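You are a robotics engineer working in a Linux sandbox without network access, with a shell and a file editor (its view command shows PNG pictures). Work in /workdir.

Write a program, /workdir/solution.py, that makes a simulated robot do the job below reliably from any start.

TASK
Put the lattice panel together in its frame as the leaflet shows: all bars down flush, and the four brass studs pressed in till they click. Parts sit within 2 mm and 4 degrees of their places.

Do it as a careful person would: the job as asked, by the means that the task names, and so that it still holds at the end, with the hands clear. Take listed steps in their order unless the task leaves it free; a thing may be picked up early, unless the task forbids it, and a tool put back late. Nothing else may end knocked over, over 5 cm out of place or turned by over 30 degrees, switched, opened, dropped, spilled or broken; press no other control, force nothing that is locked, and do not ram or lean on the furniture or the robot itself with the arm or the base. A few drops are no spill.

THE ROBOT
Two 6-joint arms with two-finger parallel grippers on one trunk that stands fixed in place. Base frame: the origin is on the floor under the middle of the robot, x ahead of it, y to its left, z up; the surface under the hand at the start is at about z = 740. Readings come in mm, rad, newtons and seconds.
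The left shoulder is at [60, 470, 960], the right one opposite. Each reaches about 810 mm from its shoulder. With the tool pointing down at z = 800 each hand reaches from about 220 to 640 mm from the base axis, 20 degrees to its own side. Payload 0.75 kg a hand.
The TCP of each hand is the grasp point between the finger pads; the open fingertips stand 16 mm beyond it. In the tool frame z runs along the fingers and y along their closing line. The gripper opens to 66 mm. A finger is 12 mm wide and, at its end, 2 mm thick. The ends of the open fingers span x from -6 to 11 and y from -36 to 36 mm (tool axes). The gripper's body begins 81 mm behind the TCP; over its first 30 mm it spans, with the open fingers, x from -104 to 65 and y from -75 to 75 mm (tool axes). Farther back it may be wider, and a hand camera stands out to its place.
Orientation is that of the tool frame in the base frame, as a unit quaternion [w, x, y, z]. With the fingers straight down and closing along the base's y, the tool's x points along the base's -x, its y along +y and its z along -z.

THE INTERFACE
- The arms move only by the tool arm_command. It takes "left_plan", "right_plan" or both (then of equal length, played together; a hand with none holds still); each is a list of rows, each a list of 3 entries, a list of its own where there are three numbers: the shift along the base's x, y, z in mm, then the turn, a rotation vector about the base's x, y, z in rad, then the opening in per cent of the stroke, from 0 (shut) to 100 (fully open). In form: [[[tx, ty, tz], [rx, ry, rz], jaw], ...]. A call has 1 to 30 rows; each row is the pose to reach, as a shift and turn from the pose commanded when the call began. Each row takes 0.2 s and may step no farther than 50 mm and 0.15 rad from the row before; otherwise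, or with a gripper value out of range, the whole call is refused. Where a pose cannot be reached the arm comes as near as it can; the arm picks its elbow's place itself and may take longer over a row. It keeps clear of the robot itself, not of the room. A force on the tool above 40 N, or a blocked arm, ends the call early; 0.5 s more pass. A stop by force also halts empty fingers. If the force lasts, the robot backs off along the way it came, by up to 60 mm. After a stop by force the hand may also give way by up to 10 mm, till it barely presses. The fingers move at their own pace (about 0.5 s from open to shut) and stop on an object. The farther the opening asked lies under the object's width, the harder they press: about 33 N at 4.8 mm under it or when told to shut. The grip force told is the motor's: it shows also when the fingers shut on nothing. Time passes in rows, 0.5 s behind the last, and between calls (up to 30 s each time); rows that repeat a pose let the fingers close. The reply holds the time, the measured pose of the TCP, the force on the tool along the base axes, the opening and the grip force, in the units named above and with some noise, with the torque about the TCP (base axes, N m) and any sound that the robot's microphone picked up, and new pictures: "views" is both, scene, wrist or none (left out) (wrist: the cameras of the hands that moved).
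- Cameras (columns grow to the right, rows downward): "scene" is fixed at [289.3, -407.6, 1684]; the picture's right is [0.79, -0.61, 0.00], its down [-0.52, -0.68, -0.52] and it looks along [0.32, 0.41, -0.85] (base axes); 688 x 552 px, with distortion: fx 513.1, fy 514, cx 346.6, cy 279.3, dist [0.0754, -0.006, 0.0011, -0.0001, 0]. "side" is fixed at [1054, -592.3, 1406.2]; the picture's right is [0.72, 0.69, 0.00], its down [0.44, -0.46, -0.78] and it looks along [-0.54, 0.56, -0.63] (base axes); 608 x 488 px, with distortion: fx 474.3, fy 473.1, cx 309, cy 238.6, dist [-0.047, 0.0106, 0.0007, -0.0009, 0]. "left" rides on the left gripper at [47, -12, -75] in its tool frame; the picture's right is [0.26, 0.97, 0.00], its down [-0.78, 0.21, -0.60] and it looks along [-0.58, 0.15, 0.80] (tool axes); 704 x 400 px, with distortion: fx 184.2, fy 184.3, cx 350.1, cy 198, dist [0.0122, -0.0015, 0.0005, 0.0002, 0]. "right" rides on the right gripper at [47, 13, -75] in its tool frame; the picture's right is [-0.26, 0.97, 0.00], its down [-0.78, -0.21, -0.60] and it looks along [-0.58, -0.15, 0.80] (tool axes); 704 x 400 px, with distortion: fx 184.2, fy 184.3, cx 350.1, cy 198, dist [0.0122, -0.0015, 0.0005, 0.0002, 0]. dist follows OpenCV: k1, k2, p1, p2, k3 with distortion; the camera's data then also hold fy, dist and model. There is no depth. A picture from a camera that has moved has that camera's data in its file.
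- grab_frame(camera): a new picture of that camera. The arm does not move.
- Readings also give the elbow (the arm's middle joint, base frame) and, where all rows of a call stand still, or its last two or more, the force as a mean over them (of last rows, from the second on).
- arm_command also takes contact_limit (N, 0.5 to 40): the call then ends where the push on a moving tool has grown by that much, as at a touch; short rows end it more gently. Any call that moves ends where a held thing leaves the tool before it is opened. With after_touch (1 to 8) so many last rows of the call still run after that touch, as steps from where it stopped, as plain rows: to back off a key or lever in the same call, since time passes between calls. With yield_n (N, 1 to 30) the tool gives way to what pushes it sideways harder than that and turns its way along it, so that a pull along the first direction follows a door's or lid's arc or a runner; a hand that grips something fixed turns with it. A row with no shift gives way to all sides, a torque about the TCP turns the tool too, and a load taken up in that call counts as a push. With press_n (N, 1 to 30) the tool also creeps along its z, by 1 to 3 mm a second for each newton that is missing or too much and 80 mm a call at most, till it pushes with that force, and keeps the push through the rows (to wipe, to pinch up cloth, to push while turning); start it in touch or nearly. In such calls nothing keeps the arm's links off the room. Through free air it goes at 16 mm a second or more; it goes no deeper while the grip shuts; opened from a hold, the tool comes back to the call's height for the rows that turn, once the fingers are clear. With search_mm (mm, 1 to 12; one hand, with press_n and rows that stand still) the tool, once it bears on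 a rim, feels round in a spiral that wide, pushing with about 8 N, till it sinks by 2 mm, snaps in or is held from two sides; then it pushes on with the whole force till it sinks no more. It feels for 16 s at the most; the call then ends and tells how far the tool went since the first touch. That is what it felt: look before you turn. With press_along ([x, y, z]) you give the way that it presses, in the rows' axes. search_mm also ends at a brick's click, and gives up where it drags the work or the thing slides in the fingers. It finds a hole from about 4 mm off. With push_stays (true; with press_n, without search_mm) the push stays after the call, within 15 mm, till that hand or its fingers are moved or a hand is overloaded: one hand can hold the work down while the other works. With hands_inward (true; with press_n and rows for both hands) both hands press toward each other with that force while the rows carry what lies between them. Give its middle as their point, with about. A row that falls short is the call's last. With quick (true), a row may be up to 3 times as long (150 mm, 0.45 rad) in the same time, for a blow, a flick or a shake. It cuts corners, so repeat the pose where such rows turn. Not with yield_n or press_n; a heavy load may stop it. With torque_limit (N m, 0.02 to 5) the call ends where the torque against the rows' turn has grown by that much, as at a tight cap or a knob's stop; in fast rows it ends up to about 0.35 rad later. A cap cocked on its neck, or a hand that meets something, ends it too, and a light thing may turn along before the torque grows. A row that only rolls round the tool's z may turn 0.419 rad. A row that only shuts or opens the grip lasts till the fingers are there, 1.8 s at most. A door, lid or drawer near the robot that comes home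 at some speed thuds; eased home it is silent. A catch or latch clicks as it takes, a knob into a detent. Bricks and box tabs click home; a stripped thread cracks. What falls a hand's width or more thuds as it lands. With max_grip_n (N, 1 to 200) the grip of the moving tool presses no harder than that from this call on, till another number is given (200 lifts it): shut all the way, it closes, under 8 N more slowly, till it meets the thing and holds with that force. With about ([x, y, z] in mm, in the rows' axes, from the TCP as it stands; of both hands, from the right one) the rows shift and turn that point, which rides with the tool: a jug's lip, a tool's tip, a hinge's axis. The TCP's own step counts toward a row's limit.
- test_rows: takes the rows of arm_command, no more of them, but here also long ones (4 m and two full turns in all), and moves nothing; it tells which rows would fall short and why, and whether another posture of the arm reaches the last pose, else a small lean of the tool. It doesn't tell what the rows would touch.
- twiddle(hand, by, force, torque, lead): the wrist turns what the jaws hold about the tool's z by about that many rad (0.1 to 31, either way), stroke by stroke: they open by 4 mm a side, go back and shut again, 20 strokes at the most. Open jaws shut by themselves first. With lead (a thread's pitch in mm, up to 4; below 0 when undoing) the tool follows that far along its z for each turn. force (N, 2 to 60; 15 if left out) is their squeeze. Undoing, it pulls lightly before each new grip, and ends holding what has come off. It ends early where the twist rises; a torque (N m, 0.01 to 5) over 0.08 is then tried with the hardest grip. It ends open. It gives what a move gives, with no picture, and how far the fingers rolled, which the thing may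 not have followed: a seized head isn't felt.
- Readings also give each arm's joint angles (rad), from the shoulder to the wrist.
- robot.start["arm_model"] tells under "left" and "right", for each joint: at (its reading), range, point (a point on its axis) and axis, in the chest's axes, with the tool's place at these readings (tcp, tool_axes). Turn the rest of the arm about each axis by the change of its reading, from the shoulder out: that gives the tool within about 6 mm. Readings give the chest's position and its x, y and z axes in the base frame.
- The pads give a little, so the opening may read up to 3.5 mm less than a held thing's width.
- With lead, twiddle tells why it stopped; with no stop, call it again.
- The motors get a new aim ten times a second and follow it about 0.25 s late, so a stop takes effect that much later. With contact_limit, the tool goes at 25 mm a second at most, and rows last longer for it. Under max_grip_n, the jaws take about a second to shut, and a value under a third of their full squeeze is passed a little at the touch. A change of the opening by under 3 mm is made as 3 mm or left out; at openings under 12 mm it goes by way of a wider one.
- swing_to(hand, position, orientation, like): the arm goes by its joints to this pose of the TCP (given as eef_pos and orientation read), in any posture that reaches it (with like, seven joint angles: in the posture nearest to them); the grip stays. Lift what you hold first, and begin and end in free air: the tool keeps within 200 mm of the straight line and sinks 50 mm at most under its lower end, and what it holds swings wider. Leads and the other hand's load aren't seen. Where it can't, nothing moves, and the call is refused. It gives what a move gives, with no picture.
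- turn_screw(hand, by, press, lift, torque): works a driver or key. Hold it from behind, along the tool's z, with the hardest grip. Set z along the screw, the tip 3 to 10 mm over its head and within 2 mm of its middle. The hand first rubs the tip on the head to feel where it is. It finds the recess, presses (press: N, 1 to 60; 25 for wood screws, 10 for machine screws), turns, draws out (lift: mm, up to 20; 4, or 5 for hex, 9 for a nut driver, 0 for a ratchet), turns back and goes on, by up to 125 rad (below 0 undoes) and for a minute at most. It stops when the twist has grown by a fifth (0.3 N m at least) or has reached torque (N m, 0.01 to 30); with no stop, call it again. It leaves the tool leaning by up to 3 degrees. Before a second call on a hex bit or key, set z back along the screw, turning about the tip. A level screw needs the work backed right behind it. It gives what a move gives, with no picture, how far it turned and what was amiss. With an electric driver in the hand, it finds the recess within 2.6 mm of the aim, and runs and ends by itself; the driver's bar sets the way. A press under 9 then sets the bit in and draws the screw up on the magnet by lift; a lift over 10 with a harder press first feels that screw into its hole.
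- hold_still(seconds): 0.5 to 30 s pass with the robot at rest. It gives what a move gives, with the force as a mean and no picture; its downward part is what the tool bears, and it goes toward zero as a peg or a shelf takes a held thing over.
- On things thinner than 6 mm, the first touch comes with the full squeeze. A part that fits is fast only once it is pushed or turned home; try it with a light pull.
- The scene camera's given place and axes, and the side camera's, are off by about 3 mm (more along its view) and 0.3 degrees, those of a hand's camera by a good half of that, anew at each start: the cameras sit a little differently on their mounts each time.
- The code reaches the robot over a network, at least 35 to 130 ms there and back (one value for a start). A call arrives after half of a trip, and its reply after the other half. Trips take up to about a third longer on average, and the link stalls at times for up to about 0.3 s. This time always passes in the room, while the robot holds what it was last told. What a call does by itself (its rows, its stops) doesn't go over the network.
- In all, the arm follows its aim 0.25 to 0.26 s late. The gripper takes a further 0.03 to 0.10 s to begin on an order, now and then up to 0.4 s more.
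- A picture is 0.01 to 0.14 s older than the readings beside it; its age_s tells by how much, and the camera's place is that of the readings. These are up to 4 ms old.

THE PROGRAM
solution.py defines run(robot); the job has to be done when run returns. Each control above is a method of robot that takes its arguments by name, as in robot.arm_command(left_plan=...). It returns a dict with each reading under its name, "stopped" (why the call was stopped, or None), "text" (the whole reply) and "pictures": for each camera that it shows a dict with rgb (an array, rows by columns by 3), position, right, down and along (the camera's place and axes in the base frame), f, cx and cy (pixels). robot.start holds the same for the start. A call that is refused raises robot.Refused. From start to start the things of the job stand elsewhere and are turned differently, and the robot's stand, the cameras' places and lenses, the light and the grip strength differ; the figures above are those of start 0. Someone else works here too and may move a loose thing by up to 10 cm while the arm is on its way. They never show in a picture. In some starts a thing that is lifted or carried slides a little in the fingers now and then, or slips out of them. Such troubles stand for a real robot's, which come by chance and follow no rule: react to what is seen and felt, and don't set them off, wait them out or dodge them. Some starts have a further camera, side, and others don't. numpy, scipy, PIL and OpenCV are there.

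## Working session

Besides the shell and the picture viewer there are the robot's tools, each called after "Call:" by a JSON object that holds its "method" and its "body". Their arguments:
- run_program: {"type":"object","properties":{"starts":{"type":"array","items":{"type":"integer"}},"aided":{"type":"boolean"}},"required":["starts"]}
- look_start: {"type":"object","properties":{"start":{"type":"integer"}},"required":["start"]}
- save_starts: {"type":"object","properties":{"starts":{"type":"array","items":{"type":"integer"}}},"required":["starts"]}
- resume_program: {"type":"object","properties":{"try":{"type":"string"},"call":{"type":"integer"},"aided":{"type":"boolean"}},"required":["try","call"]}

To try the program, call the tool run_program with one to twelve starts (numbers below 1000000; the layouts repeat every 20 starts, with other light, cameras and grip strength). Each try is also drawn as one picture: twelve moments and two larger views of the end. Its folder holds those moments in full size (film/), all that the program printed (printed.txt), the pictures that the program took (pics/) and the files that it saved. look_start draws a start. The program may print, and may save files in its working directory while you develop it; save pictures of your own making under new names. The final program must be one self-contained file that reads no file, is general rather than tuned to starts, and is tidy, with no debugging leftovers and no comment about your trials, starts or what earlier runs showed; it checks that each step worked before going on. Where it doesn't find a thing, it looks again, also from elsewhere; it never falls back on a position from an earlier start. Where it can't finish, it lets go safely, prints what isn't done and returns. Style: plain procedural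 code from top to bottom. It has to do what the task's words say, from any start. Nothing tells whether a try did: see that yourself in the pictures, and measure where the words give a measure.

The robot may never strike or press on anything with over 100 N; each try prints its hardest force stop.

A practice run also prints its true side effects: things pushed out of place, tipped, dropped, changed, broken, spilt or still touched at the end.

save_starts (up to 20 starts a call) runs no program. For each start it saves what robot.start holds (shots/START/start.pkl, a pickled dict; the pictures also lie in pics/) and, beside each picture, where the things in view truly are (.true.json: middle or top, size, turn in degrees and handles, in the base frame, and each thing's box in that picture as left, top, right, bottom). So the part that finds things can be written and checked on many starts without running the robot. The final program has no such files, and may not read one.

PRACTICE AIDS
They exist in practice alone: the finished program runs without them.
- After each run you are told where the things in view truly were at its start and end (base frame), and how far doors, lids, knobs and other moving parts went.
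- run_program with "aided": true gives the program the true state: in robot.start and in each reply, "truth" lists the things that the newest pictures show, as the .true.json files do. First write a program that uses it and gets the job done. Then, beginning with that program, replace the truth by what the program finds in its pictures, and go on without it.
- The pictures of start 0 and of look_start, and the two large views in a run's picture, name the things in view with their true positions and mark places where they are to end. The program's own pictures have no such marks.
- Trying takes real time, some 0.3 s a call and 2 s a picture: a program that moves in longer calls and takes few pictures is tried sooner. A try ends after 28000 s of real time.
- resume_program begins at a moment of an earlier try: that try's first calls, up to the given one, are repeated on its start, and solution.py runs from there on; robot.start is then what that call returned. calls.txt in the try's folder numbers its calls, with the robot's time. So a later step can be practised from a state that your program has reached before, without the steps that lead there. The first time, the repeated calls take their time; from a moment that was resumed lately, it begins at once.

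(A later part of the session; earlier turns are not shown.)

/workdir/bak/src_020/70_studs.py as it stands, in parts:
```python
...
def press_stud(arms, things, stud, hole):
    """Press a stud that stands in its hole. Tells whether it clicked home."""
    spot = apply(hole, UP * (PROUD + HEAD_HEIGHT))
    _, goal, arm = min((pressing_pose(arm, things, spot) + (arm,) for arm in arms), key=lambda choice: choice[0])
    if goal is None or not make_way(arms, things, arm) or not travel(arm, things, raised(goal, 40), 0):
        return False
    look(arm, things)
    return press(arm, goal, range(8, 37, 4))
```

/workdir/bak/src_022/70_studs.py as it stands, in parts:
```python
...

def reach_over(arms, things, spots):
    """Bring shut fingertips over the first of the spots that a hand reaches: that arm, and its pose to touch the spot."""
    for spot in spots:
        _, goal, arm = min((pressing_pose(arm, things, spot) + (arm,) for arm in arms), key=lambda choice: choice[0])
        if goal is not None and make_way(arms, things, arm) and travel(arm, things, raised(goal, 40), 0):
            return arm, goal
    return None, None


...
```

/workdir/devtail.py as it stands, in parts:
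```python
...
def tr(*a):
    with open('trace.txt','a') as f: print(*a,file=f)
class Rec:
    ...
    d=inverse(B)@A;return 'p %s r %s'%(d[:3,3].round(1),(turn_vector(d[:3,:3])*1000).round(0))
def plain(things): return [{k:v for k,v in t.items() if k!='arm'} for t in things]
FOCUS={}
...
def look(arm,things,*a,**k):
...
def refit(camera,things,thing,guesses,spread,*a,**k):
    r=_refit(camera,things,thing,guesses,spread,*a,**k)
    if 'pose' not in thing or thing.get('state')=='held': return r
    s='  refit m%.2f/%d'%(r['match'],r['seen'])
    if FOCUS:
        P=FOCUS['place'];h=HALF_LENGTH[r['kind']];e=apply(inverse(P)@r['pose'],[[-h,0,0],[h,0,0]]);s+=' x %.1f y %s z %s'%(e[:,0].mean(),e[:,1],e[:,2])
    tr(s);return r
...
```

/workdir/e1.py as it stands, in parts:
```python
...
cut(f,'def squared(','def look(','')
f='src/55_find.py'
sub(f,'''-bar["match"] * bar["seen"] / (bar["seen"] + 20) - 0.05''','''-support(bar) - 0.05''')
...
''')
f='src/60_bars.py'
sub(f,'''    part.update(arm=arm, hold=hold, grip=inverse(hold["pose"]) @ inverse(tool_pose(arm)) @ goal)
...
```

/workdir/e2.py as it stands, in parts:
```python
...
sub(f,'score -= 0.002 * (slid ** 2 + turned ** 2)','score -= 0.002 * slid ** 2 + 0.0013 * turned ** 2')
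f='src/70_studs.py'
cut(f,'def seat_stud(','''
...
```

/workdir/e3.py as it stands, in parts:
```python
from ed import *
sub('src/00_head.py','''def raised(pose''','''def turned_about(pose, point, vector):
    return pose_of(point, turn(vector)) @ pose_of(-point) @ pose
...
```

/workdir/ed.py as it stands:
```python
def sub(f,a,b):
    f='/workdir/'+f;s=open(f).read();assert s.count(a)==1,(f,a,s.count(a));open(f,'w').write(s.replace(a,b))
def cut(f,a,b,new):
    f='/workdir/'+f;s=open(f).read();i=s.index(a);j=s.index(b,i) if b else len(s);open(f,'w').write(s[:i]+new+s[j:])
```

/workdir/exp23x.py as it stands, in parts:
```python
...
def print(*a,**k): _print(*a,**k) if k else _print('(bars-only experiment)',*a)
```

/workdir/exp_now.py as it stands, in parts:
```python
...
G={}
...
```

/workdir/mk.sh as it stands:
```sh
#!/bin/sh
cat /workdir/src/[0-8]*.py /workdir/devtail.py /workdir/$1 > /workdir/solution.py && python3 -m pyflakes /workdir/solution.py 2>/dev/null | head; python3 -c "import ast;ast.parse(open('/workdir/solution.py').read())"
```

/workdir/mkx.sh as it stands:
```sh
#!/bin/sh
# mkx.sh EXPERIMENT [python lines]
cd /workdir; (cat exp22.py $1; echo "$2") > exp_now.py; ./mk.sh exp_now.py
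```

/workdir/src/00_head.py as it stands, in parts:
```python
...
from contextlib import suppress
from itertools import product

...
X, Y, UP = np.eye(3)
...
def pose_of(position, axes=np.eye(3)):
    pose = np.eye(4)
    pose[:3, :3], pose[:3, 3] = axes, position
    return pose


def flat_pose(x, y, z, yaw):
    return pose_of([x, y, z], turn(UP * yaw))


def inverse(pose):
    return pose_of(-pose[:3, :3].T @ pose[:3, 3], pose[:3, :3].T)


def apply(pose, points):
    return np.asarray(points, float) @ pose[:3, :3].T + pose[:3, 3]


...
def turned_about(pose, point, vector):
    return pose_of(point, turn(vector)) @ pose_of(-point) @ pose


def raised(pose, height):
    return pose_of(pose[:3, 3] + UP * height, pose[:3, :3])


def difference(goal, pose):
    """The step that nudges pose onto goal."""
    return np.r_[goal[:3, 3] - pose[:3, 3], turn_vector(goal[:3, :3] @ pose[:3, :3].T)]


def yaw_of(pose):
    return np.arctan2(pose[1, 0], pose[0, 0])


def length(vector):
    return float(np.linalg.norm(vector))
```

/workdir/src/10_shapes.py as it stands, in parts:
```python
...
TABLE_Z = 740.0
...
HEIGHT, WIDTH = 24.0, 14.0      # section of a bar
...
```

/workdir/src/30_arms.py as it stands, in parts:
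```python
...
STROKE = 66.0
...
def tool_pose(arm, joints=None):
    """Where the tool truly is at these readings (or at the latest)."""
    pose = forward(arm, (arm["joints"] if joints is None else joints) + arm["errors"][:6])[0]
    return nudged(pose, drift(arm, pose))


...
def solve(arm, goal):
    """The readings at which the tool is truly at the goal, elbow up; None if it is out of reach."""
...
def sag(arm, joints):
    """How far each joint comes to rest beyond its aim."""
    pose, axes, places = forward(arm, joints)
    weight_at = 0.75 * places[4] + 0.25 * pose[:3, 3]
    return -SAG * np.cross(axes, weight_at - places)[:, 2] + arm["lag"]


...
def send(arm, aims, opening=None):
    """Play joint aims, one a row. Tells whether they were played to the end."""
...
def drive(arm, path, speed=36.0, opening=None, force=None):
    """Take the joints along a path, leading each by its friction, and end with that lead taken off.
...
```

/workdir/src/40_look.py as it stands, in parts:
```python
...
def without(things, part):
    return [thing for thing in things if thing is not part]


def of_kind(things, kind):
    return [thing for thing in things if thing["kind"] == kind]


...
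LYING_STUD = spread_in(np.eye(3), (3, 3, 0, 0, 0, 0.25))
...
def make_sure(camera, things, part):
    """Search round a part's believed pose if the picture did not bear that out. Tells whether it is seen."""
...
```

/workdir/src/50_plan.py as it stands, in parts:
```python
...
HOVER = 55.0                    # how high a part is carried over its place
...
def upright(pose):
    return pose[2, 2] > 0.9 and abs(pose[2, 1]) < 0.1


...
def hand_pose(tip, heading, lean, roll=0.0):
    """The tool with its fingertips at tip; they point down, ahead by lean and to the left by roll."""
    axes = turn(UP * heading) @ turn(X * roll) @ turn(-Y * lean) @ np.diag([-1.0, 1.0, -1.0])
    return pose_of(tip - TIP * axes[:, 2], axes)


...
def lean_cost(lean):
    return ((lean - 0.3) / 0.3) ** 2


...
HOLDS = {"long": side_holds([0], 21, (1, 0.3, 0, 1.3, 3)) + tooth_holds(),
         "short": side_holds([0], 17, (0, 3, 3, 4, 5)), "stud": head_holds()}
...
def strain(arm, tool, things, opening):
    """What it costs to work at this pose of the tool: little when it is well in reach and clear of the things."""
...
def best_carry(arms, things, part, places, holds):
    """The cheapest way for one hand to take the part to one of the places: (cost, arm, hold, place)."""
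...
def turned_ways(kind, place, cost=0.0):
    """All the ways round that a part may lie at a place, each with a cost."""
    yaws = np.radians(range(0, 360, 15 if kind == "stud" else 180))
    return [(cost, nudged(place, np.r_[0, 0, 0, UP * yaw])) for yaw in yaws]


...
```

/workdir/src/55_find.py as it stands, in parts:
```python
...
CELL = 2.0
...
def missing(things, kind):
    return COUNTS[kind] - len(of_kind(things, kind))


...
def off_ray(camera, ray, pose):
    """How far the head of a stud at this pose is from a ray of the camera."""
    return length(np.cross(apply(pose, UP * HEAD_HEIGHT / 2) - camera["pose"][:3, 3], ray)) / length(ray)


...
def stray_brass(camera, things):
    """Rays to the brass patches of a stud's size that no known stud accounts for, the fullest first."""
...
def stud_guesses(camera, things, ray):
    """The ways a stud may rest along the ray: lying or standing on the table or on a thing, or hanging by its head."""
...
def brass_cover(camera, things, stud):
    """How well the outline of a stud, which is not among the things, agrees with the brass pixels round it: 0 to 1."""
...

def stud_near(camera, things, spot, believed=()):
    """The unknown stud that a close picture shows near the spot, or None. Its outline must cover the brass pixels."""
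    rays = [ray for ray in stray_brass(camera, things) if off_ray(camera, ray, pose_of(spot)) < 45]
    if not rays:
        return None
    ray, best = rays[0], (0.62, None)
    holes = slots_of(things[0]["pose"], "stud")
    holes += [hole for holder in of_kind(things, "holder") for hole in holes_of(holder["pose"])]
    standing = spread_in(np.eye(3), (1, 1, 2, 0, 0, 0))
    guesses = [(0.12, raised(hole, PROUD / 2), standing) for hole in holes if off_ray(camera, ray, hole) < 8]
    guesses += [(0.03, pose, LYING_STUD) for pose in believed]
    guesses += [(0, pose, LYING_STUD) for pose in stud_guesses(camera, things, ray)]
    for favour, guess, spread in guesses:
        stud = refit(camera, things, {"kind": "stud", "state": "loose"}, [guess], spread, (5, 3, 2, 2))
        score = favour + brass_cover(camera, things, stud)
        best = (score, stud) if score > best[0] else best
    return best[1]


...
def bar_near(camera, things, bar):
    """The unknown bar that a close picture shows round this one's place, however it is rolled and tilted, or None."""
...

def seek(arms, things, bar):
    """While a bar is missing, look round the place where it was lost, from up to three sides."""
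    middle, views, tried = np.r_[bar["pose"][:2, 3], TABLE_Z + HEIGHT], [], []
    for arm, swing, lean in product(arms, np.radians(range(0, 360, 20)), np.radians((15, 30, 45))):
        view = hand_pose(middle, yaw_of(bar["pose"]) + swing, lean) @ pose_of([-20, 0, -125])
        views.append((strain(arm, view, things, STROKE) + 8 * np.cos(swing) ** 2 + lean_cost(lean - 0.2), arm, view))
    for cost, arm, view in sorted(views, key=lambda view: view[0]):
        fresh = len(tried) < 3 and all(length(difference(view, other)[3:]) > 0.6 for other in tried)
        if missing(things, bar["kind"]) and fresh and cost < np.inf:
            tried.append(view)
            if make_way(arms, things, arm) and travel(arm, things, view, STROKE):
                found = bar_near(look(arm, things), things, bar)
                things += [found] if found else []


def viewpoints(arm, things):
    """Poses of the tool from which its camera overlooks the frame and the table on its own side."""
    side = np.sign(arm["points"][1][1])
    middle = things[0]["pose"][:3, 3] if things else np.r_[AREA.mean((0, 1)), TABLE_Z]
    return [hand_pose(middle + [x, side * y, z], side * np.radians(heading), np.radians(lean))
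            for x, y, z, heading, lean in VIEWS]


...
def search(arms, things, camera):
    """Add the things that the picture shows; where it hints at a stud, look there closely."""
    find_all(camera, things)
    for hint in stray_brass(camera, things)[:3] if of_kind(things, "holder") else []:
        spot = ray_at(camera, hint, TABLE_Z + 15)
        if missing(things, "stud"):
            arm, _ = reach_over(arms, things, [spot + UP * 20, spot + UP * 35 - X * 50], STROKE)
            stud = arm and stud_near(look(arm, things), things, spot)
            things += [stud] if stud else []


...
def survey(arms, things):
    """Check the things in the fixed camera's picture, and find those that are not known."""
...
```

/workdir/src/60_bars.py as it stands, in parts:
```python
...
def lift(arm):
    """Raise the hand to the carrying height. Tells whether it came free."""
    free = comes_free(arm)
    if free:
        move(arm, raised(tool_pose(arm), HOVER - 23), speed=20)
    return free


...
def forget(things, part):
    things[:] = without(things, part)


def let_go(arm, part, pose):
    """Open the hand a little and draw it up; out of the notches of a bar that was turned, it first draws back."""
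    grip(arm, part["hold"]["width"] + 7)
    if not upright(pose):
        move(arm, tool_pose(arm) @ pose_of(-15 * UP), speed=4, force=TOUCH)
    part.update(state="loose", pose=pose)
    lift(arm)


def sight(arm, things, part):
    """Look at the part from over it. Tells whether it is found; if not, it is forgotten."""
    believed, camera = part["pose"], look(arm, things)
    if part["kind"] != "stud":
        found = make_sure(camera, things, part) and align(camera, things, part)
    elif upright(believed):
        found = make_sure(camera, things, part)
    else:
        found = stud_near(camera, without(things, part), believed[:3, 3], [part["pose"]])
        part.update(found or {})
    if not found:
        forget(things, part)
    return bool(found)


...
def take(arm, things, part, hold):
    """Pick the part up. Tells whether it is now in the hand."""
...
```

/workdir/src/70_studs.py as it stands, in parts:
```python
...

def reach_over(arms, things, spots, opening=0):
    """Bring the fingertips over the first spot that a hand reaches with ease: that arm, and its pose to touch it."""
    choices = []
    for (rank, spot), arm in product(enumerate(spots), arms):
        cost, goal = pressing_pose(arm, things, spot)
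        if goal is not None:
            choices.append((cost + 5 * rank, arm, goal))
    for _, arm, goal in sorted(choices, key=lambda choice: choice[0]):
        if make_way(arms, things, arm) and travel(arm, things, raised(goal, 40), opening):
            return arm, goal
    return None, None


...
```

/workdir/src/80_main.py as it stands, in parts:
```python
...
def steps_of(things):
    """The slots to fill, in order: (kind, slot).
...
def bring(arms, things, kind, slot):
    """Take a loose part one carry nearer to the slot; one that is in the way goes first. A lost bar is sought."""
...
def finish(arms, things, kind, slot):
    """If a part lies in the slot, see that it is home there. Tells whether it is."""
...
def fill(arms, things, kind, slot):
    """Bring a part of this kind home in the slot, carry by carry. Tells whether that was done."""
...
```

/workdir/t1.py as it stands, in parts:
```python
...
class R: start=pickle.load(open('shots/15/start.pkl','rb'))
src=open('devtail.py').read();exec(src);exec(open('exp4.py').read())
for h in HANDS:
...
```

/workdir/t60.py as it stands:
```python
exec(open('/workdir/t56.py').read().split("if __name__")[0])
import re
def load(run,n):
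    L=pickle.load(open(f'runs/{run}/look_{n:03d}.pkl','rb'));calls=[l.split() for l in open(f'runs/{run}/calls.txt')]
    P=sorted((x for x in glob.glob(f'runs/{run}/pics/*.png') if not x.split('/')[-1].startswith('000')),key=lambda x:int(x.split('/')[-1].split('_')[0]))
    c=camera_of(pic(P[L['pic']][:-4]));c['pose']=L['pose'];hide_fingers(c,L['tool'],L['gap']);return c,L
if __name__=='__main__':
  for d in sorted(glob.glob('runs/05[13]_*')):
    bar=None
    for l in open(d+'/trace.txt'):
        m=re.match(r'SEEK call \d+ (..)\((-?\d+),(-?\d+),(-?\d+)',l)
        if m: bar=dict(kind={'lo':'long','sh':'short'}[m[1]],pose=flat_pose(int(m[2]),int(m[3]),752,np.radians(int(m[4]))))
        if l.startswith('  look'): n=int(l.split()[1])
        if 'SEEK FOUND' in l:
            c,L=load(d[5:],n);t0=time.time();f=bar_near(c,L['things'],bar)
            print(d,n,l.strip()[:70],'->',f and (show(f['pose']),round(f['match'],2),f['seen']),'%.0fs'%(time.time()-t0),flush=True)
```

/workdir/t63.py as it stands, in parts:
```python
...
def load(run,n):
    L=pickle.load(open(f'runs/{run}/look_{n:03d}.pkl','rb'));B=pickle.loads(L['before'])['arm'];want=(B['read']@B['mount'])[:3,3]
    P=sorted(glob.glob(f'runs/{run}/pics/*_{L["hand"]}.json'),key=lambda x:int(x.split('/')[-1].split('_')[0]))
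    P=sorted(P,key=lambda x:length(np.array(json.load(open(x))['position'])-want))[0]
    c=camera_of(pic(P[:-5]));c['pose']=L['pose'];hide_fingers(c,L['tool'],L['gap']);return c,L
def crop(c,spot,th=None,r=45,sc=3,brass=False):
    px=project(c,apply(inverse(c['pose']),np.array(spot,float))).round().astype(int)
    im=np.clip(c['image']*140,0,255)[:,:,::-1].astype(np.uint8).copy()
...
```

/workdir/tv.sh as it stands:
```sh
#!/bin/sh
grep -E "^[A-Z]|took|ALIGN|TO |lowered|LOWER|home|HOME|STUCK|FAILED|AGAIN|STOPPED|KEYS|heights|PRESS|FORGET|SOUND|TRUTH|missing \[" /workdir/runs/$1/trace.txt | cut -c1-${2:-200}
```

View /workdir/v.png

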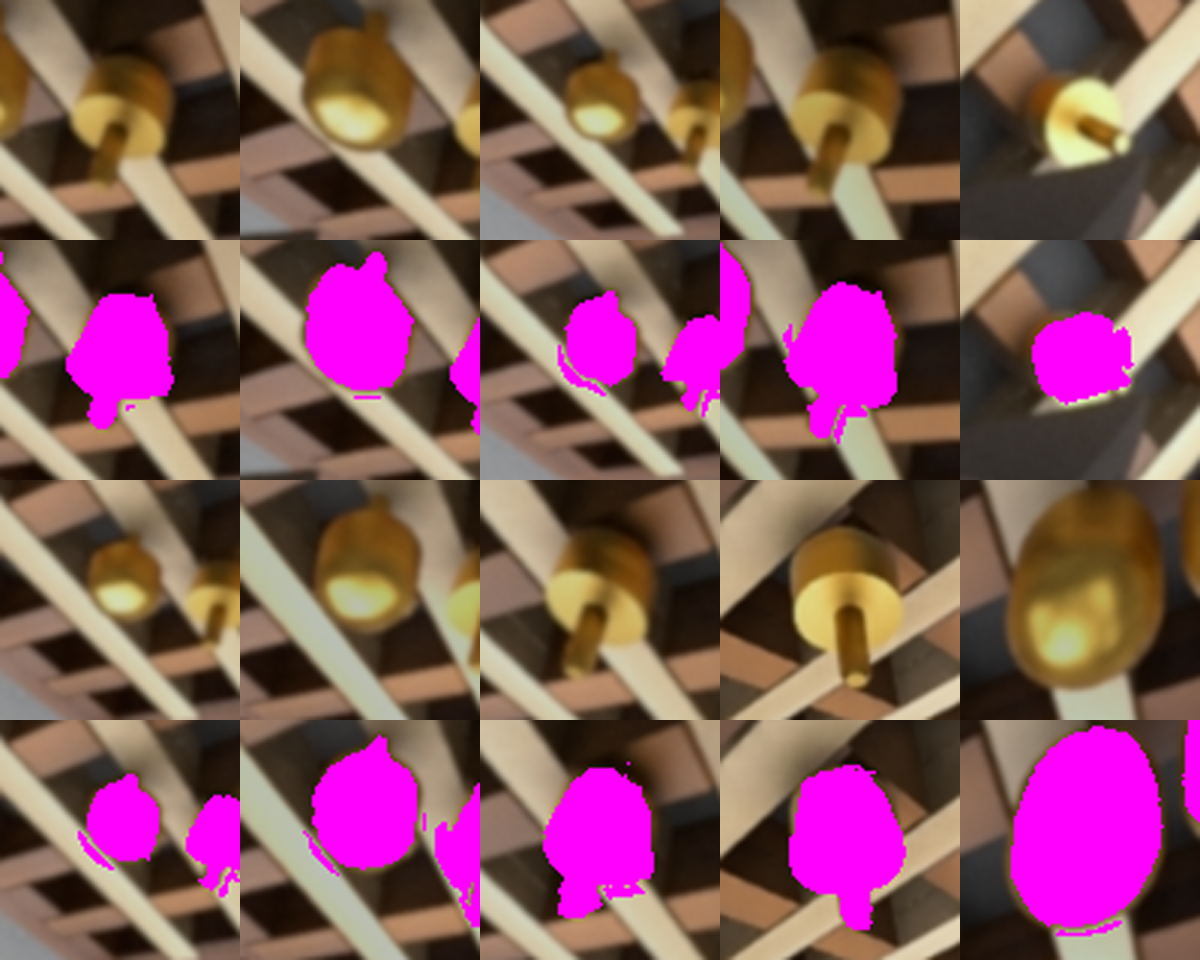

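```bash
cd /workdir; python3 - <<'E'
from ed import *
sub('src/55_find.py','''def stud_near(camera, things, spot, believed=()):
    """The unknown stud that a close picture shows near the spot, or None. Its outline must cover the brass pixels."""
    rays = [ray for ray in stray_brass(camera, things) if off_ray(camera, ray, pose_of(spot)) < 45]
    if not rays:
        return None
    ray, best = rays[0], (0.62, None)
''','''def stud_near(views, things, spot, believed=()):
    """The unknown stud that the last of these close pictures shows near the spot, or None.

    Its outline must cover the brass pixels. The earlier pictures help to tell which way up it is.
    """
    camera, best = views[-1], (0, None)
    rays = sorted(stray_brass(camera, things), key=lambda ray: off_ray(camera, ray, pose_of(spot)))
    if not rays or off_ray(camera, rays[0], pose_of(spot)) > 45:
        return None
''')
sub('src/55_find.py','''for hole in holes if off_ray(camera, ray, hole) < 8]''','''for hole in holes if off_ray(camera, rays[0], hole) < 8]''')
sub('src/55_find.py','''    guesses += [(0, pose, LYING_STUD) for pose in stud_guesses(camera, things, ray)]
    for favour, guess, spread in guesses:
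        stud = refit(camera, things, {"kind": "stud", "state": "loose"}, [guess], spread, (5, 3, 2, 2))
        score = favour + brass_cover(camera, things, stud)
        best = (score, stud) if score > best[0] else best
''','''    guesses += [(0, pose, LYING_STUD) for pose in stud_guesses(camera, things, rays[0])]
    for favour, guess, spread in guesses:
        stud = refit(camera, things, {"kind": "stud", "state": "loose", "views": views}, [guess], spread, (5, 3, 2, 2))
        if favour + brass_cover(camera, things, stud) > 0.62:
            score = favour + np.mean([brass_cover(view, things, stud) for view in views]) + 0.1 * stud["match"]
            best = (score, stud) if score > best[0] else best
''')
sub('src/55_find.py','''stud_near(look(arm, things), things, spot)''','''stud_near([look(arm, things)], things, spot)''')
sub('src/60_bars.py','''    elif upright(believed):
        found = make_sure(camera, things, part)
    else:
        found = stud_near(camera, without(things, part), believed[:3, 3], [part["pose"]])
        part.update(found or {})
''','''    elif part.get("views"):
        found = stud_near(part["views"][-2:] + [camera], without(things, part), believed[:3, 3], [part["pose"]])
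        part.update(found or {})
    else:
        found = make_sure(camera, things, part)
''')
sub('src/60_bars.py','''    part.update(state="loose", pose=pose)
    lift(arm)''','''    part.update(state="loose", pose=pose, views=[])
    lift(arm)''')
sub('devtail.py',"if k!='arm'} for t in things]","if k not in('arm','views')} for t in things]")
E
cat > t65.py <<'E'
exec(open('/workdir/t63.py').read().split("\nif __name__")[0])
A,B=(595,-4,775),(570,-23,778)
for ns,spot in (((555,),A),((555,655),A),((555,659),A),((555,655,659),A),((555,663),A),((709,718),A),((760,772),A),((824,872),A),((561,),B),((561,671),B),((768,),B),((768,780),B),((529,),(553,73,778)),((891,894),(388,50,750)),((917,919),(392,46,750)),((826,828),(672,193,774))):
    V=[load('059_start190',n) for n in ns];th=[t for t in V[-1][1]['things'] if t['kind']!='stud' or t['state']=='home']
    t0=time.time();s=stud_near([v[0] for v in V],th,np.array(spot,float))
    print(ns,spot,s and (s['pose'][:3,3],'tilt %.0f yaw %.0f m %.2f'%(np.degrees(np.arccos(s['pose'][2,2].clip(-1,1))),np.degrees(yaw_of(s['pose'])),s['match']),['%.2f'%brass_cover(v[0],th,s) for v in V]),'%.0fs'%(time.time()-t0),flush=True)
E
python3 t65.py
```

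```text
(555,) (595, -4, 775) (array([597.69,  -2.34, 774.3 ]), 'tilt 90 yaw -83 m 0.48', ['0.74']) 4s
(555, 655) (595, -4, 775) (array([598.28,  -4.99, 773.08]), 'tilt 63 yaw -124 m 0.36', ['0.72', '0.86']) 5s
(555, 659) (595, -4, 775) (array([597.82,  -2.02, 774.3 ]), 'tilt 90 yaw -79 m 0.52', ['0.74', '0.70']) 4s
(555, 655, 659) (595, -4, 775) (array([595.87,  -3.76, 777.72]), 'tilt 180 yaw 1 m 0.43', ['0.72', '0.83', '0.70']) 4s
(555, 663) (595, -4, 775) (array([597.87,  -4.6 , 773.08]), 'tilt 63 yaw -121 m 0.42', ['0.73', '0.84']) 5s
(709, 718) (595, -4, 775) (array([598.35,  -4.87, 773.08]), 'tilt 63 yaw -120 m 0.32', ['0.73', '0.85']) 5s
(760, 772) (595, -4, 775) (array([596.77,  -6.08, 773.08]), 'tilt 63 yaw -138 m 0.28', ['0.72', '0.82']) 5s
(824, 872) (595, -4, 775) (array([593.62,   1.47, 774.3 ]), 'tilt 90 yaw 9 m 0.29', ['0.71', '0.79']) 5s
(561,) (570, -23, 778) (array([572.63, -26.53, 774.3 ]), 'tilt 90 yaw 45 m 0.65', ['0.69']) 3s
(561, 671) (570, -23, 778) None 3s
(768,) (570, -23, 778) (array([578.2 , -31.13, 774.3 ]), 'tilt 90 yaw -133 m 0.70', ['0.72']) 3s
(768, 780) (570, -23, 778) (array([578.44, -28.94, 774.3 ]), 'tilt 90 yaw -122 m 0.42', ['0.65', '0.62']) 3s
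(529,) (553, 73, 778) (array([553.  ,  73.33, 778.  ]), 'tilt 0 yaw -3 m 0.81', ['0.66']) 4s
(891, 894) (388, 50, 750) (array([388.41,  49.92, 750.3 ]), 'tilt 90 yaw 47 m 0.67', ['0.84', '0.88']) 1s
(917, 919) (392, 46, 750) (array([392.35,  46.23, 749.08]), 'tilt 63 yaw 136 m 0.93', ['0.87', '0.85']) 2s
(826, 828) (672, 193, 774) (array([672.4 , 193.43, 774.3 ]), 'tilt 90 yaw -145 m 0.58', ['0.87', '0.86']) 4s
```

```bash
cd /workdir; python3 - <<'E'
from ed import *
s=open('src/55_find.py').read()
a=s.index('def seek(arms');b=s.index('def viewpoints')
s=s[:a]+'''def looks_at(arms, things, place, distance):
    """Look at a place from up to three sides, at first across its x. Yields one picture after the other."""
    middle, views, tried = np.r_[place[:2, 3], TABLE_Z + HEIGHT], [], []
    for arm, swing, lean in product(arms, np.radians(range(0, 360, 20)), np.radians((15, 30, 45))):
        view = hand_pose(middle, yaw_of(place) + swing, lean) @ pose_of([-20, 0, -distance])
        views.append((strain(arm, view, things, STROKE) + 8 * np.cos(swing) ** 2 + lean_cost(lean - 0.2), arm, view))
    for cost, arm, view in sorted(views, key=lambda view: view[0]):
        if len(tried) < 3 and cost < np.inf and all(length(difference(view, other)[3:]) > 0.6 for other in tried):
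            tried.append(view)
            if make_way(arms, things, arm) and travel(arm, things, view, STROKE):
                yield look(arm, things)


def seek(arms, things, bar):
    """If a bar is missing, look round the place where it was lost till it is found."""
    for camera in looks_at(arms, things, bar["pose"], 125) if missing(things, bar["kind"]) else []:
        found = bar_near(camera, things, bar)
        if found:
            things.append(found)
            return


'''+s[b:]
open('src/55_find.py','w').write(s)
sub('src/55_find.py','''            arm, _ = reach_over(arms, things, [spot + UP * 20, spot + UP * 35 - X * 50], STROKE)
            stud = arm and stud_near([look(arm, things)], things, spot)
''','''            views = list(islice(looks_at(arms, things, flat_pose(*spot, np.pi / 2), 65), 2))
            stud = views and stud_near(views, things, spot)
''')
sub('src/00_head.py','from itertools import product','from itertools import islice, product')
sub('src/70_studs.py','def reach_over(arms, things, spots, opening=0):','def reach_over(arms, things, spots):')
sub('src/70_studs.py','raised(goal, 40), opening):','raised(goal, 40), 0):')
E
cat > t66.py <<'E'
exec(open('/workdir/t56.py').read().split("if __name__")[0])
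A,th,_=pickle.load(open('runs/054_start190/state_512.pkl','rb'))
make_way=lambda *a:True
def travel(arm,things,view,o): V.append((arm['hand'][0],view));return True
look=lambda *a:None
for x in (250,350,450,550,650,700,750,800):
  row=[]
  for y in (-500,-380,-250,-120,0,120,200,300,450):
    V=[];list(islice(looks_at(A,th,flat_pose(x,y,755,np.pi/2),65),2))
    if len(V)==2:
        r=[apply(v,[47,0,-75])-[x,y,764] for _,v in V];row.append('%s%s%3.0f'%(V[0][0],V[1][0],np.degrees(np.arccos(r[0]@r[1]/length(r[0])/length(r[1])))))
    else: row.append('  n=%d'%len(V))
  print(x,*row,sep='  ')
E
python3 t66.py
```

```text
250    n=0    n=1  rr 50  rr 63  rl 65  ll 63  ll 63  ll 50    n=0
350  rr 16  rr 49  rr 65  rr 78  lr 25  ll 78  ll 80  ll 78  ll 16
450  rr 16  rr 16  rr 78  rr 65  lr 25  ll 25  ll 65  ll 32  ll 16
550  rr 25  rr 25  rr 25  rr 25  lr 32  ll 32  ll 25  ll 25  ll 25
650  rr 25  rr 25  rr 25  rr 32  rl 48  ll 32  ll 32  ll 25  ll 25
700  rr 25  rr 25  rr 32  rr 32    n=0  ll 32  ll 32  ll 32  ll 25
750  rr 32  rr 32  rr 32    n=1    n=0    n=0    n=1  ll 32  ll 32
800  rr 32    n=1    n=1    n=0    n=0    n=0    n=0    n=1  ll 32
```

```bash
cd /workdir; cat > exp31x.py <<'E'
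RESUME=('053_start190',463)
def studs_now(robot):
    L=robot.grab_frame(camera='scene').get('truth',[])+(robot.grab_frame(camera='side').get('truth',[]) if 'side' in robot.start['pictures'] else [])
    return list({tuple(t['centre']):t for t in L if 'stud' in t['name']}.values())
def run(robot):
    robot=Rec(robot);DICE=np.random.default_rng(SEED)
    arms,things,robot.n=_pickle.load(open('/workdir/runs/%s/state_%03d.pkl'%RESUME,'rb'));G['arms']=arms
    for a in arms: a['robot']=robot
    holes=[s for k,s in steps_of(things) if k=='stud'];spare=of_kind(things,'stud')
    for t in spare: t['state']='fixed'
    for part,hole in zip(spare,holes):
        part['state']='loose';make_way(arms,things);arm=arms[1];hold=None
        while hold is None:
            place=flat_pose(DICE.uniform(480,600),DICE.uniform(-60,100),764,0)
            _,_,hold,place=best_carry([arm],things,part,turned_ways('stud',raised(place,10)),[h for h in HOLDS['stud'] if h['pose'][2,2]<-.7])
        if not take(arm,things,part,hold): tr('NO TAKE');part['state']='fixed';continue
        travel(arm,things,raised(place,HOVER)@inverse(part['grip'])@pose_of([0,0,0]))
        goal=pose_of(np.r_[DICE.normal(size=2)*15,0])@tool_pose(arm);j=solve(arm,goal);j=arm['joints'] if j is None else j
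        send(arm,[j-sag(arm,j)]*2,arm['gap']+9);forget(things,part)
        make_way(arms,things)
        new=[t for t in studs_now(robot) if all(length(np.array(t['centre'])[:2]-s['pose'][:2,3])>12 for s in of_kind(things,'stud'))]
        for t in new: tr('DROPPED TRUTH',t['centre'],'yaw',t['yaw'],'tilt',t.get('tilt'),'call',robot.n)
        if not new: tr('DROPPED UNSEEN');break
        t=new[0];c=t['centre']
        if c[2]<760 and 470<c[0]<674 and -104<c[1]<184 and t.get('tilt',0)<160:
            tr('IN CELL, skipped');things.append(dict(kind='stud',state='fixed',pose=pose_of(np.array(c)-UP*5)));continue
        r=fill(arms,things,'stud',hole);tr('RESULT',r,'call',robot.n)
        if not r: break
    make_way(arms,things);tr('END')
    print(*[l[:110] for l in open('trace.txt') if l.startswith(('DROPPED','IN CELL','RESULT','FOUND','NO ','LOOK R','  took F','  NOT H','  LOWER','  TO'))],sep='')
E
./mkx.sh exp31x.py "SEED=1"
```

```text
(no output)
```

Call:
{"method": "resume_program", "body": {"try": "053_start190", "call": 463, "aided": true}}

```text
start 190: the program ran to its end; ended at 3033 s after 825 calls; force stops 0; side effects: none; picture: runs/060_start190/film.png
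truly, at the start (base frame, mm): long teak bar middle [578.0, -183.0, 752.0], turned 3.0 degrees; long teak bar middle [596.0, -234.0, 752.0], turned -2.0 degrees; long teak bar middle [592.0, -278.0, 752.0], turned -2.0 degrees; long teak bar middle [482.0, -328.0, 752.0], turned -3.0 degrees; short ash bar middle [380.0, 331.0, 752.0], turned -102.0 degrees; short ash bar middle [482.0, 418.0, 752.0], turned -74.0 degrees; short ash bar middle [567.0, 373.0, 752.0], turned -91.0 degrees; short ash bar middle [608.0, 361.0, 752.0], turned -96.0 degrees; short ash bar middle [667.0, 373.0, 752.0], turned -88.0 degrees; short ash bar middle [740.0, 397.0, 752.0], turned -96.0 degrees; brass stud middle [509.0, -380.0, 758.0], turned -90.0 degrees; brass stud middle [561.0, -380.0, 758.0], turned -90.0 degrees; brass stud middle [613.0, -380.0, 758.0], turned -90.0 degrees; brass stud middle [665.0, -380.0, 758.0], turned -90.0 degrees; lattice frame middle [572.0, 40.0, 752.0], turned -90.0 degrees
truly, at the end (base frame, mm): long teak bar middle [508.0, 40.0, 752.0], turned 90.0 degrees; long teak bar middle [550.0, 40.0, 752.0], turned 90.0 degrees; long teak bar middle [592.0, 40.0, 752.0], turned 90.0 degrees; long teak bar middle [634.0, 40.0, 752.0], turned 90.0 degrees; short ash bar middle [571.0, 145.0, 752.0], turned 0.0 degrees; short ash bar middle [571.0, 60.0, 752.0], turned 0.0 degrees; short ash bar middle [571.0, 18.0, 752.0], turned 0.0 degrees; short ash bar middle [571.0, 103.0, 752.0], turned 0.0 degrees; short ash bar middle [571.0, -23.0, 752.0], turned -180.0 degrees; short ash bar middle [571.0, -65.0, 752.0], turned 0.0 degrees; brass stud middle [526.0, 80.0, 754.0], turned 14.0 degrees; brass stud middle [460.0, 192.0, 764.0], turned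 57.0 degrees; brass stud middle [683.0, -113.0, 764.0], turned 20.0 degrees; brass stud middle [517.0, 63.0, 778.0], turned -15.0 degrees
t [550.5  55.2 755. ]
NO STUD at [525.3 115.6 755. ]
NO STUD at [512.8  40.7 755. ]
NO STUD at [535.5 106.8 755. ]
LOOK ROUND 678
NO STUD at [523.3  29.3 755. ]
NO STUD at [537.2  26.3 755. ]
NO STUD at [538.2  31.6 755. ]
NO STUD at [526.2 118.5 755. ]
NO STUD at [538.6 115.8 755. ]
NO STUD at [535.3 107.6 755. ]
LOOK ROUND 737
NO STUD at [523.4  29.6 755. ]
NO STUD at [537.8  25.8 755. ]
NO STUD at [536.4  35.1 755. ]
NO STUD at [525.7 118.  755. ]
NO STUD at [540.1 118.3 755. ]
LOOK ROUND 790
NO STUD at [522.8  29.5 755. ]
NO STUD at [537.9  25.1 755. ]
NO STUD at [537.3  31.7 755. ]
NO STUD at [550.9  70.1 755. ]
NO STUD at [526.6 116.9 755. ]
NO STUD at [539.5 118.3 755. ]
NO STUD at [504.9  40.7 755. ]
NO STUD at [535.9 107.3 755. ]
LOOK ROUND 857
NO STUD at [523.5  28.8 755. ]
NO STUD at [537.9  26.2 755. ]
NO STUD at [538.   31.2 755. ]
NO STUD at [556.4  55.5 755. ]
NO STUD at [526.1 116.2 755. ]
NO STUD at [540.5 121.8 755. ]
NO STUD at [535.7 107.1 755. ]
LOOK ROUND 920
NO STUD at [523.3  28.9 755. ]
NO STUD at [538.1  25.9 755. ]
NO STUD at [537.4  32.4 755. ]
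NO STUD at [526.5 118.1 755. ]
NO STUD at [539.6 117.6 755. ]
NO STUD at [535.6 107.5 755. ]
NO STUD at [493.6  37.8 755. ]
LOOK ROUND 983
NO STUD at [522.8  27.1 755. ]
NO STUD at [537.4  26.  755. ]
FOUND STUD [514.3  67.8 778. ] tilt 0 yaw 2 m 0.44/25
NO STUD at [514.3  67.8 778. ]
  took False 30.0
LOOK ROUND 1014
NO STUD at [522.7  29.5 755. ]
NO STUD at [537.6  27.  755. ]
NO STUD at [538.6  31.9 755. ]
NO STUD at [526.4 118.9 755. ]
NO STUD at [539.7 118.5 755. ]
NO STUD at [513.6  40.4 755. ]
NO STUD at [594.4  35.4 755. ]
LOOK ROUND 1077
NO STUD at [523.1  28.5 755. ]
NO STUD at [538.   25.8 755. ]
FOUND STUD [514.1  67.3 778. ] tilt 0 yaw -0 m 0.48/25
NO STUD at [514.1  67.3 778. ]
  took False 30.0
LOOK ROUND 1108
NO STUD at [522.7  28.3 755. ]
NO STUD at [538.1  25.5 755. ]
NO STUD at [535.9  35.6 755. ]
NO STUD at [525.9 118.7 755. ]
NO STUD at [541.5 122.6 755. ]
NO STUD at [509.2  40.4 755. ]
LOOK ROUND 1165
NO STUD at [523.3  29.5 755. ]
NO STUD at [537.5  26.  755. ]
NO STUD at [537.6  31.9 755. ]
NO STUD at [548.4  56.5 755. ]
NO STUD at [525.8 116.  755. ]
NO STUD at [539.9 121.8 755. ]
NO STUD at [498.9  41.  755. ]
NO STUD at [536.  107.3 755. ]
LOOK ROUND 1232
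NO STUD at [524.2  29.9 755. ]
NO STUD at [538.2  26.1 755. ]
NO STUD at [536.7  34.8 755. ]
NO STUD at [550.4  55.1 755. ]
NO STUD at [525.5 116.7 755. ]
NO STUD at [539.6 119.1 755. ]
RESULT False call 1287
```

```bash
cd /workdir; ./tv.sh 060_start190 150 | head -70; grep -nE "^  look|FOUND|NO STUD" runs/060_start190/trace.txt | awk '/look/{l=l" "$3$4} !/look/{print l, $0; l=""}' | cut -c1-130 | head -24
```

```text
TAKE call 464 t 958 stud [ 510.4 -374.   758. ] right k=0 L=45 w=21 head -60 lean 45 roll 0 strain 3.5
  took True 19.5
  FORGET st(510,-375,0)
DROPPED TRUTH [526.0, 80.0, 754.0] yaw 14.0 tilt 21 call 478
IN CELL, skipped
TAKE call 478 t 986 stud [ 562.7 -374.8  758. ] right k=0 L=30 w=21 head -45 lean 30 roll 0 strain 3.3
  took True 19.0
  FORGET st(562,-374,0)
DROPPED TRUTH [513.0, 2.0, 778.0] yaw 0.0 tilt 0 call 490
FOUND STUD [513.9   8.7 778. ] tilt 0 yaw 1 m 0.97/32
SURVEY call 490 - 496 missing [0, 0, 0] gone  new st(514,9,1)
TAKE call 497 t 1036 stud [513.9   8.7 778. ] left k=0 L=25 w=21 head -44 lean 25 roll 0 strain 0.0
FOUND STUD [514.1   9.4 778. ] tilt 0 yaw 3 m 0.90/29
  took True 19.0
  TO [460.5 199.1] roll 0 head 15 lean 25 roll 0 True strain 0.3
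  lowered True call 526
  PRESS left [466.2 195.2 781.2]
   KEYS call 534 {'heard': 'snap'}
  home
RESULT True call 537
TAKE call 538 t 1105 stud [ 615.  -375.4  758. ] right k=0 L=25 w=21 head -30 lean 25 roll 0 strain 3.1
  took True 19.5
  FORGET st(613,-374,0)
DROPPED TRUTH [544.0, -63.0, 778.0] yaw -8.0 tilt 0 call 552
FOUND STUD [545.2 -56.8 778. ] tilt 0 yaw 1 m 0.71/28
SURVEY call 552 - 558 missing [0, 0, 0] gone  new st(545,-57,1)
TAKE call 559 t 1157 stud [545.2 -56.8 778. ] right k=0 L=45 w=21 head 1 lean 45 roll 0 strain 0.2
FOUND STUD [545.2 -56.4 778. ] tilt 0 yaw 1 m 0.95/42
  took True 19.2
  TO [ 683.1 -106.4] roll 0 head 30 lean 45 roll 0 True strain 1.7
  lowered True call 587
  PRESS right [ 687.3 -104.   785. ]
   KEYS call 596 {'heard': 'snap'}
  home
RESULT True call 599
TAKE call 600 t 1225 stud [ 665.2 -373.5  758. ] right k=0 L=40 w=21 head -30 lean 40 roll 0 strain 3.2
  took True 19.5
  FORGET st(666,-374,0)
DROPPED TRUTH [517.0, 63.0, 778.0] yaw -15.0 tilt 0 call 614
SURVEY call 614 - 615 missing [0, 0, 1] gone  new 
LOOK ROUND 615
NO STUD at [523.5  29.4 755. ]
NO STUD at [537.2  26.7 755. ]
NO STUD at [536.5  34.8 755. ]
NO STUD at [550.5  55.2 755. ]
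NO STUD at [525.3 115.6 755. ]
NO STUD at [512.8  40.7 755. ]
NO STUD at [535.5 106.8 755. ]
  missing [0, 0, 1]
SURVEY call 676 - 678 missing [0, 0, 1] gone  new 
LOOK ROUND 678
NO STUD at [523.3  29.3 755. ]
NO STUD at [537.2  26.3 755. ]
NO STUD at [538.2  31.6 755. ]
NO STUD at [526.2 118.5 755. ]
NO STUD at [538.6 115.8 755. ]
NO STUD at [535.3 107.6 755. ]
  missing [0, 0, 1]
SURVEY call 735 - 737 missing [0, 0, 1] gone  new 
LOOK ROUND 737
NO STUD at [523.4  29.6 755. ]
NO STUD at [537.8  25.8 755. ]
NO STUD at [536.4  35.1 755. ]
NO STUD at [525.7 118.  755. ]
NO STUD at [540.1 118.3 755. ]
  missing [0, 0, 1]
SURVEY call 788 - 790 missing [0, 0, 1] gone  new 
LOOK ROUND 790
NO STUD at [522.8  29.5 755. ]
NO STUD at [537.9  25.1 755. ]
 467r 480r 493l 496r 18:FOUND STUD [513.9   8.7 778. ] tilt 0 yaw 1 m 0.97/32
 499l 22:FOUND STUD [514.1   9.4 778. ] tilt 0 yaw 3 m 0.90/29
 509l 515l 528l 540r 555r 558l 63:FOUND STUD [545.2 -56.8 778. ] tilt 0 yaw 1 m 0.71/28
 561r 67:FOUND STUD [545.2 -56.4 778. ] tilt 0 yaw 1 m 0.95/42
 576r 589r 602r 617l 619l 621l 624r 109:NO STUD at [523.5  29.4 755. ]
 627l 629l 632r 113:NO STUD at [537.2  26.7 755. ]
 635l 637l 640r 117:NO STUD at [536.5  34.8 755. ]
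 643l 645l 648r 121:NO STUD at [550.5  55.2 755. ]
 650r 652r 655l 657l 126:NO STUD at [525.3 115.6 755. ]
 660r 663l 666r 130:NO STUD at [512.8  40.7 755. ]
 668r 671l 673l 134:NO STUD at [535.5 106.8 755. ]
 676r 680l 682l 684l 687r 143:NO STUD at [523.3  29.3 755. ]
 690l 692l 695r 147:NO STUD at [537.2  26.3 755. ]
 698l 700l 703r 151:NO STUD at [538.2  31.6 755. ]
 706l 709r 711r 714l 716l 157:NO STUD at [526.2 118.5 755. ]
 719r 722l 724l 161:NO STUD at [538.6 115.8 755. ]
 727r 730l 732l 165:NO STUD at [535.3 107.6 755. ]
 735r 739l 741l 743l 746r 174:NO STUD at [523.4  29.6 755. ]
 749l 751l 754r 178:NO STUD at [537.8  25.8 755. ]
 757l 759l 762r 182:NO STUD at [536.4  35.1 755. ]
 765l 768r 770r 773l 775l 188:NO STUD at [525.7 118.  755. ]
 778r 781l 783l 192:NO STUD at [540.1 118.3 755. ]
 786r 788r 792l 794l 796l 799r 202:NO STUD at [522.8  29.5 755. ]
 802l 804l 807r 206:NO STUD at [537.9  25.1 755. ]
```

```bash
cd /workdir; cat > t67.py <<'E'
exec(open('/workdir/t63.py').read().split("\nif __name__")[0])
rows=[]
for n in (621,624,629,632,645,648,663,666):
    c,L=load('060_start190',n);spot=(517,69,783);im=crop(c,spot,r=50);cv2.putText(im,str(n),(3,15),0,.5,(0,0,255));rows.append(np.vstack([im,crop(c,spot,r=50,brass=True)]))
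    print(n,[round(off_ray(c,r,pose_of([517,69,778]))) for r in stray_brass(c,L['things'])],[round(off_ray(c,r,pose_of([517,69,778]))) for r in stray_brass(c,[t for t in L['things'] if t['kind']!='stud'])])
cv2.imwrite('v.png',np.vstack([np.hstack(rows[:4]),np.hstack(rows[4:])]))
E
python3 t67.py
```

```text
621 [] [5]
624 [] [3, 89, 125]
629 [] [4]
632 [5] [5, 84, 128]
645 [] [5]
648 [] [4, 83, 110]
663 [] [6, 109]
666 [] [4, 95, 124]
```

View /workdir/v.png

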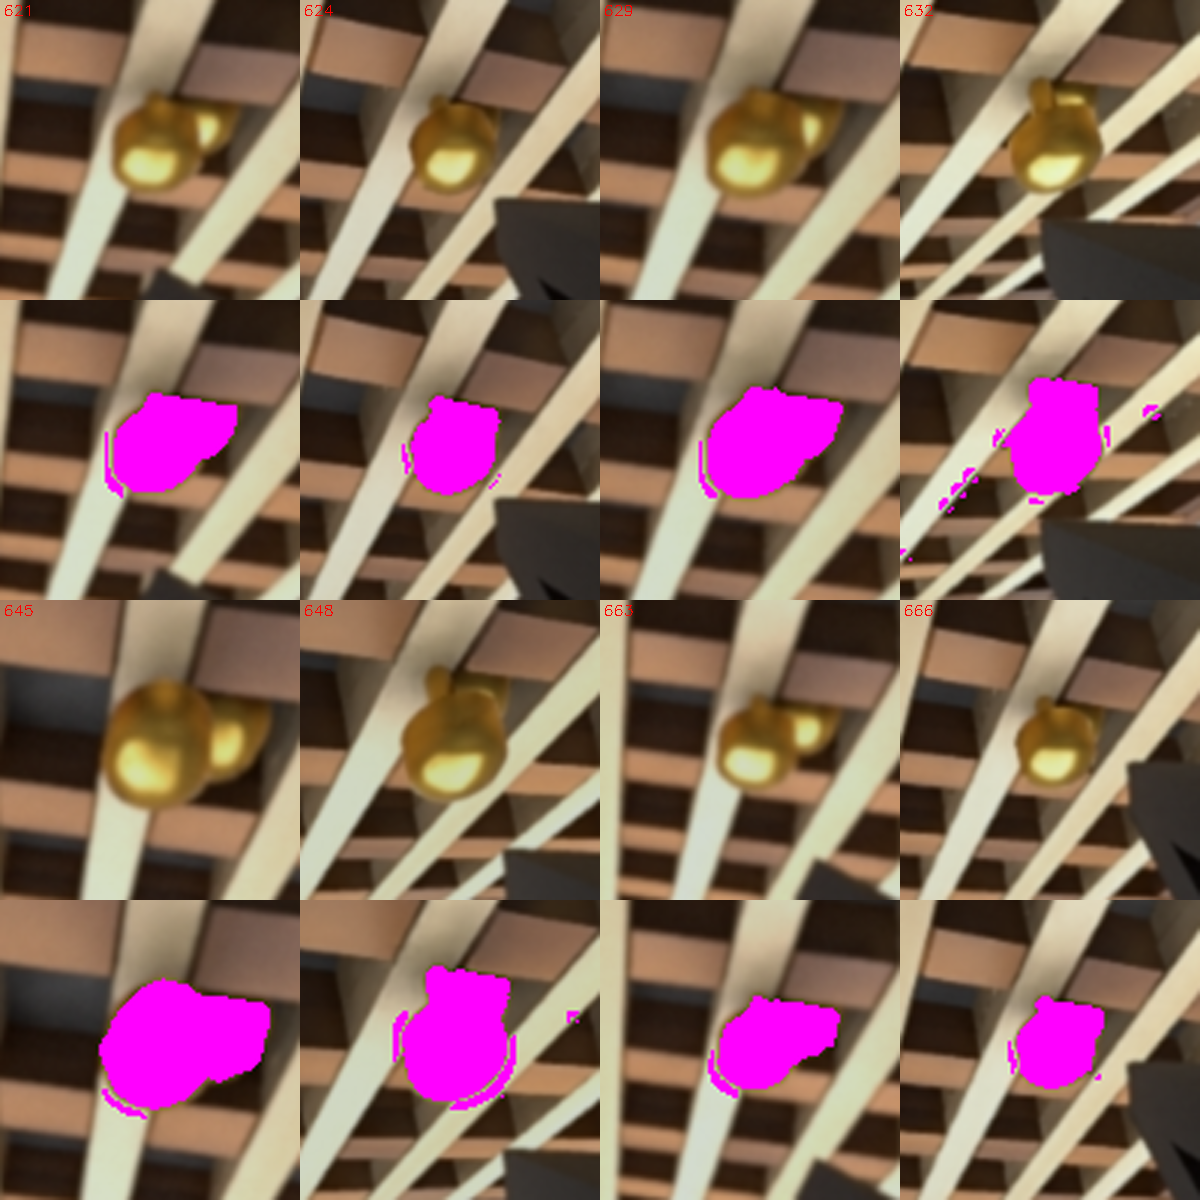

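```bash
cd /workdir; python3 - <<'E'
s=open('exp31x.py').read()
s=s.replace("for part,hole in zip(spare,holes):","for part,hole,(qx,qy) in zip(spare,holes,DICE.permutation([(505,-40),(590,-40),(505,50),(590,60)])):")
s=s.replace("flat_pose(DICE.uniform(480,600),DICE.uniform(-60,100),764,0)","flat_pose(qx+DICE.uniform(-20,20),qy+DICE.uniform(-20,20),764,0)")
s=s.replace("goal=pose_of(np.r_[DICE.normal(size=2)*15,0])@tool_pose(arm);j=solve(arm,goal);j=arm['joints'] if j is None else j",
"goal=turned_about(pose_of(np.r_[DICE.normal(size=2)*8,0])@tool_pose(arm),tool_pose(arm)[:3,3],tool_pose(arm)[:3,2]*DICE.choice([-1,1])*SPIN);j=solve(arm,goal);j=arm['joints'] if j is None else j\n        drive(arm,[arm['joints']+(j-arm['joints'])*.8])")
s=s.replace("r=fill(arms,things,'stud',hole);","""r=False
        for _ in range(7):
            r=finish(arms,things,'stud',hole)
            if r or G.get('rounds',0)>=2: break
            survey(arms,things);n0=robot.n;G['rounds']=G.get('rounds',0)+bool(missing(things,'stud'));bring(arms,things,'stud',hole)
        G['rounds']=0
        """)
open('exp31x.py','w').write(s)
E
./mkx.sh exp31x.py "SEED=2;SPIN=1.2"
```

```text
(no output)
```

Call:
{"method": "resume_program", "body": {"try": "053_start190", "call": 463, "aided": true}}

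```text
start 190: the program ran to its end; ended at 1066 s after 47 calls; force stops 0; side effects: none; picture: runs/061_start190/film.png
truly, at the start (base frame, mm): long teak bar middle [578.0, -183.0, 752.0], turned 3.0 degrees; long teak bar middle [596.0, -234.0, 752.0], turned -2.0 degrees; long teak bar middle [592.0, -278.0, 752.0], turned -2.0 degrees; long teak bar middle [482.0, -328.0, 752.0], turned -3.0 degrees; short ash bar middle [380.0, 331.0, 752.0], turned -102.0 degrees; short ash bar middle [482.0, 418.0, 752.0], turned -74.0 degrees; short ash bar middle [567.0, 373.0, 752.0], turned -91.0 degrees; short ash bar middle [608.0, 361.0, 752.0], turned -96.0 degrees; short ash bar middle [667.0, 373.0, 752.0], turned -88.0 degrees; short ash bar middle [740.0, 397.0, 752.0], turned -96.0 degrees; brass stud middle [509.0, -380.0, 758.0], turned -90.0 degrees; brass stud middle [561.0, -380.0, 758.0], turned -90.0 degrees; brass stud middle [613.0, -380.0, 758.0], turned -90.0 degrees; brass stud middle [665.0, -380.0, 758.0], turned -90.0 degrees; lattice frame middle [572.0, 40.0, 752.0], turned -90.0 degrees
truly, at the end (base frame, mm): long teak bar middle [508.0, 40.0, 752.0], turned 90.0 degrees; long teak bar middle [550.0, 40.0, 752.0], turned 90.0 degrees; long teak bar middle [592.0, 40.0, 752.0], turned 90.0 degrees; long teak bar middle [634.0, 40.0, 752.0], turned 90.0 degrees; short ash bar middle [571.0, 145.0, 752.0], turned 0.0 degrees; short ash bar middle [571.0, 60.0, 752.0], turned 0.0 degrees; short ash bar middle [571.0, 18.0, 752.0], turned 0.0 degrees; short ash bar middle [571.0, 102.0, 752.0], turned 0.0 degrees; short ash bar middle [571.0, -23.0, 752.0], turned -180.0 degrees; short ash bar middle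 [571.0, -65.0, 752.0], turned 0.0 degrees; brass stud middle [610.0, 41.0, 754.0], turned 106.0 degrees; brass stud middle [561.0, -380.0, 758.0], turned -90.0 degrees; brass stud middle [613.0, -380.0, 758.0], turned -90.0 degrees; brass stud middle [665.0, -380.0, 758.0], turned -90.0 degrees
DROPPED TRUTH [610.0, 41.0, 754.0] yaw 106.0 tilt 172 call 481
NO STUD at [613.6  47.8 755. ]
LOOK ROUND 486
NO STUD at [615.3  47.6 755. ]
FOUND STUD [624.   48.3 750.3] tilt 90 yaw -123 m 0.50/10
LOOK ROUND 505
LOOK ROUND 506
LOOK ROUND 507
LOOK ROUND 508
LOOK ROUND 509
LOOK ROUND 510
RESULT False call 510
```

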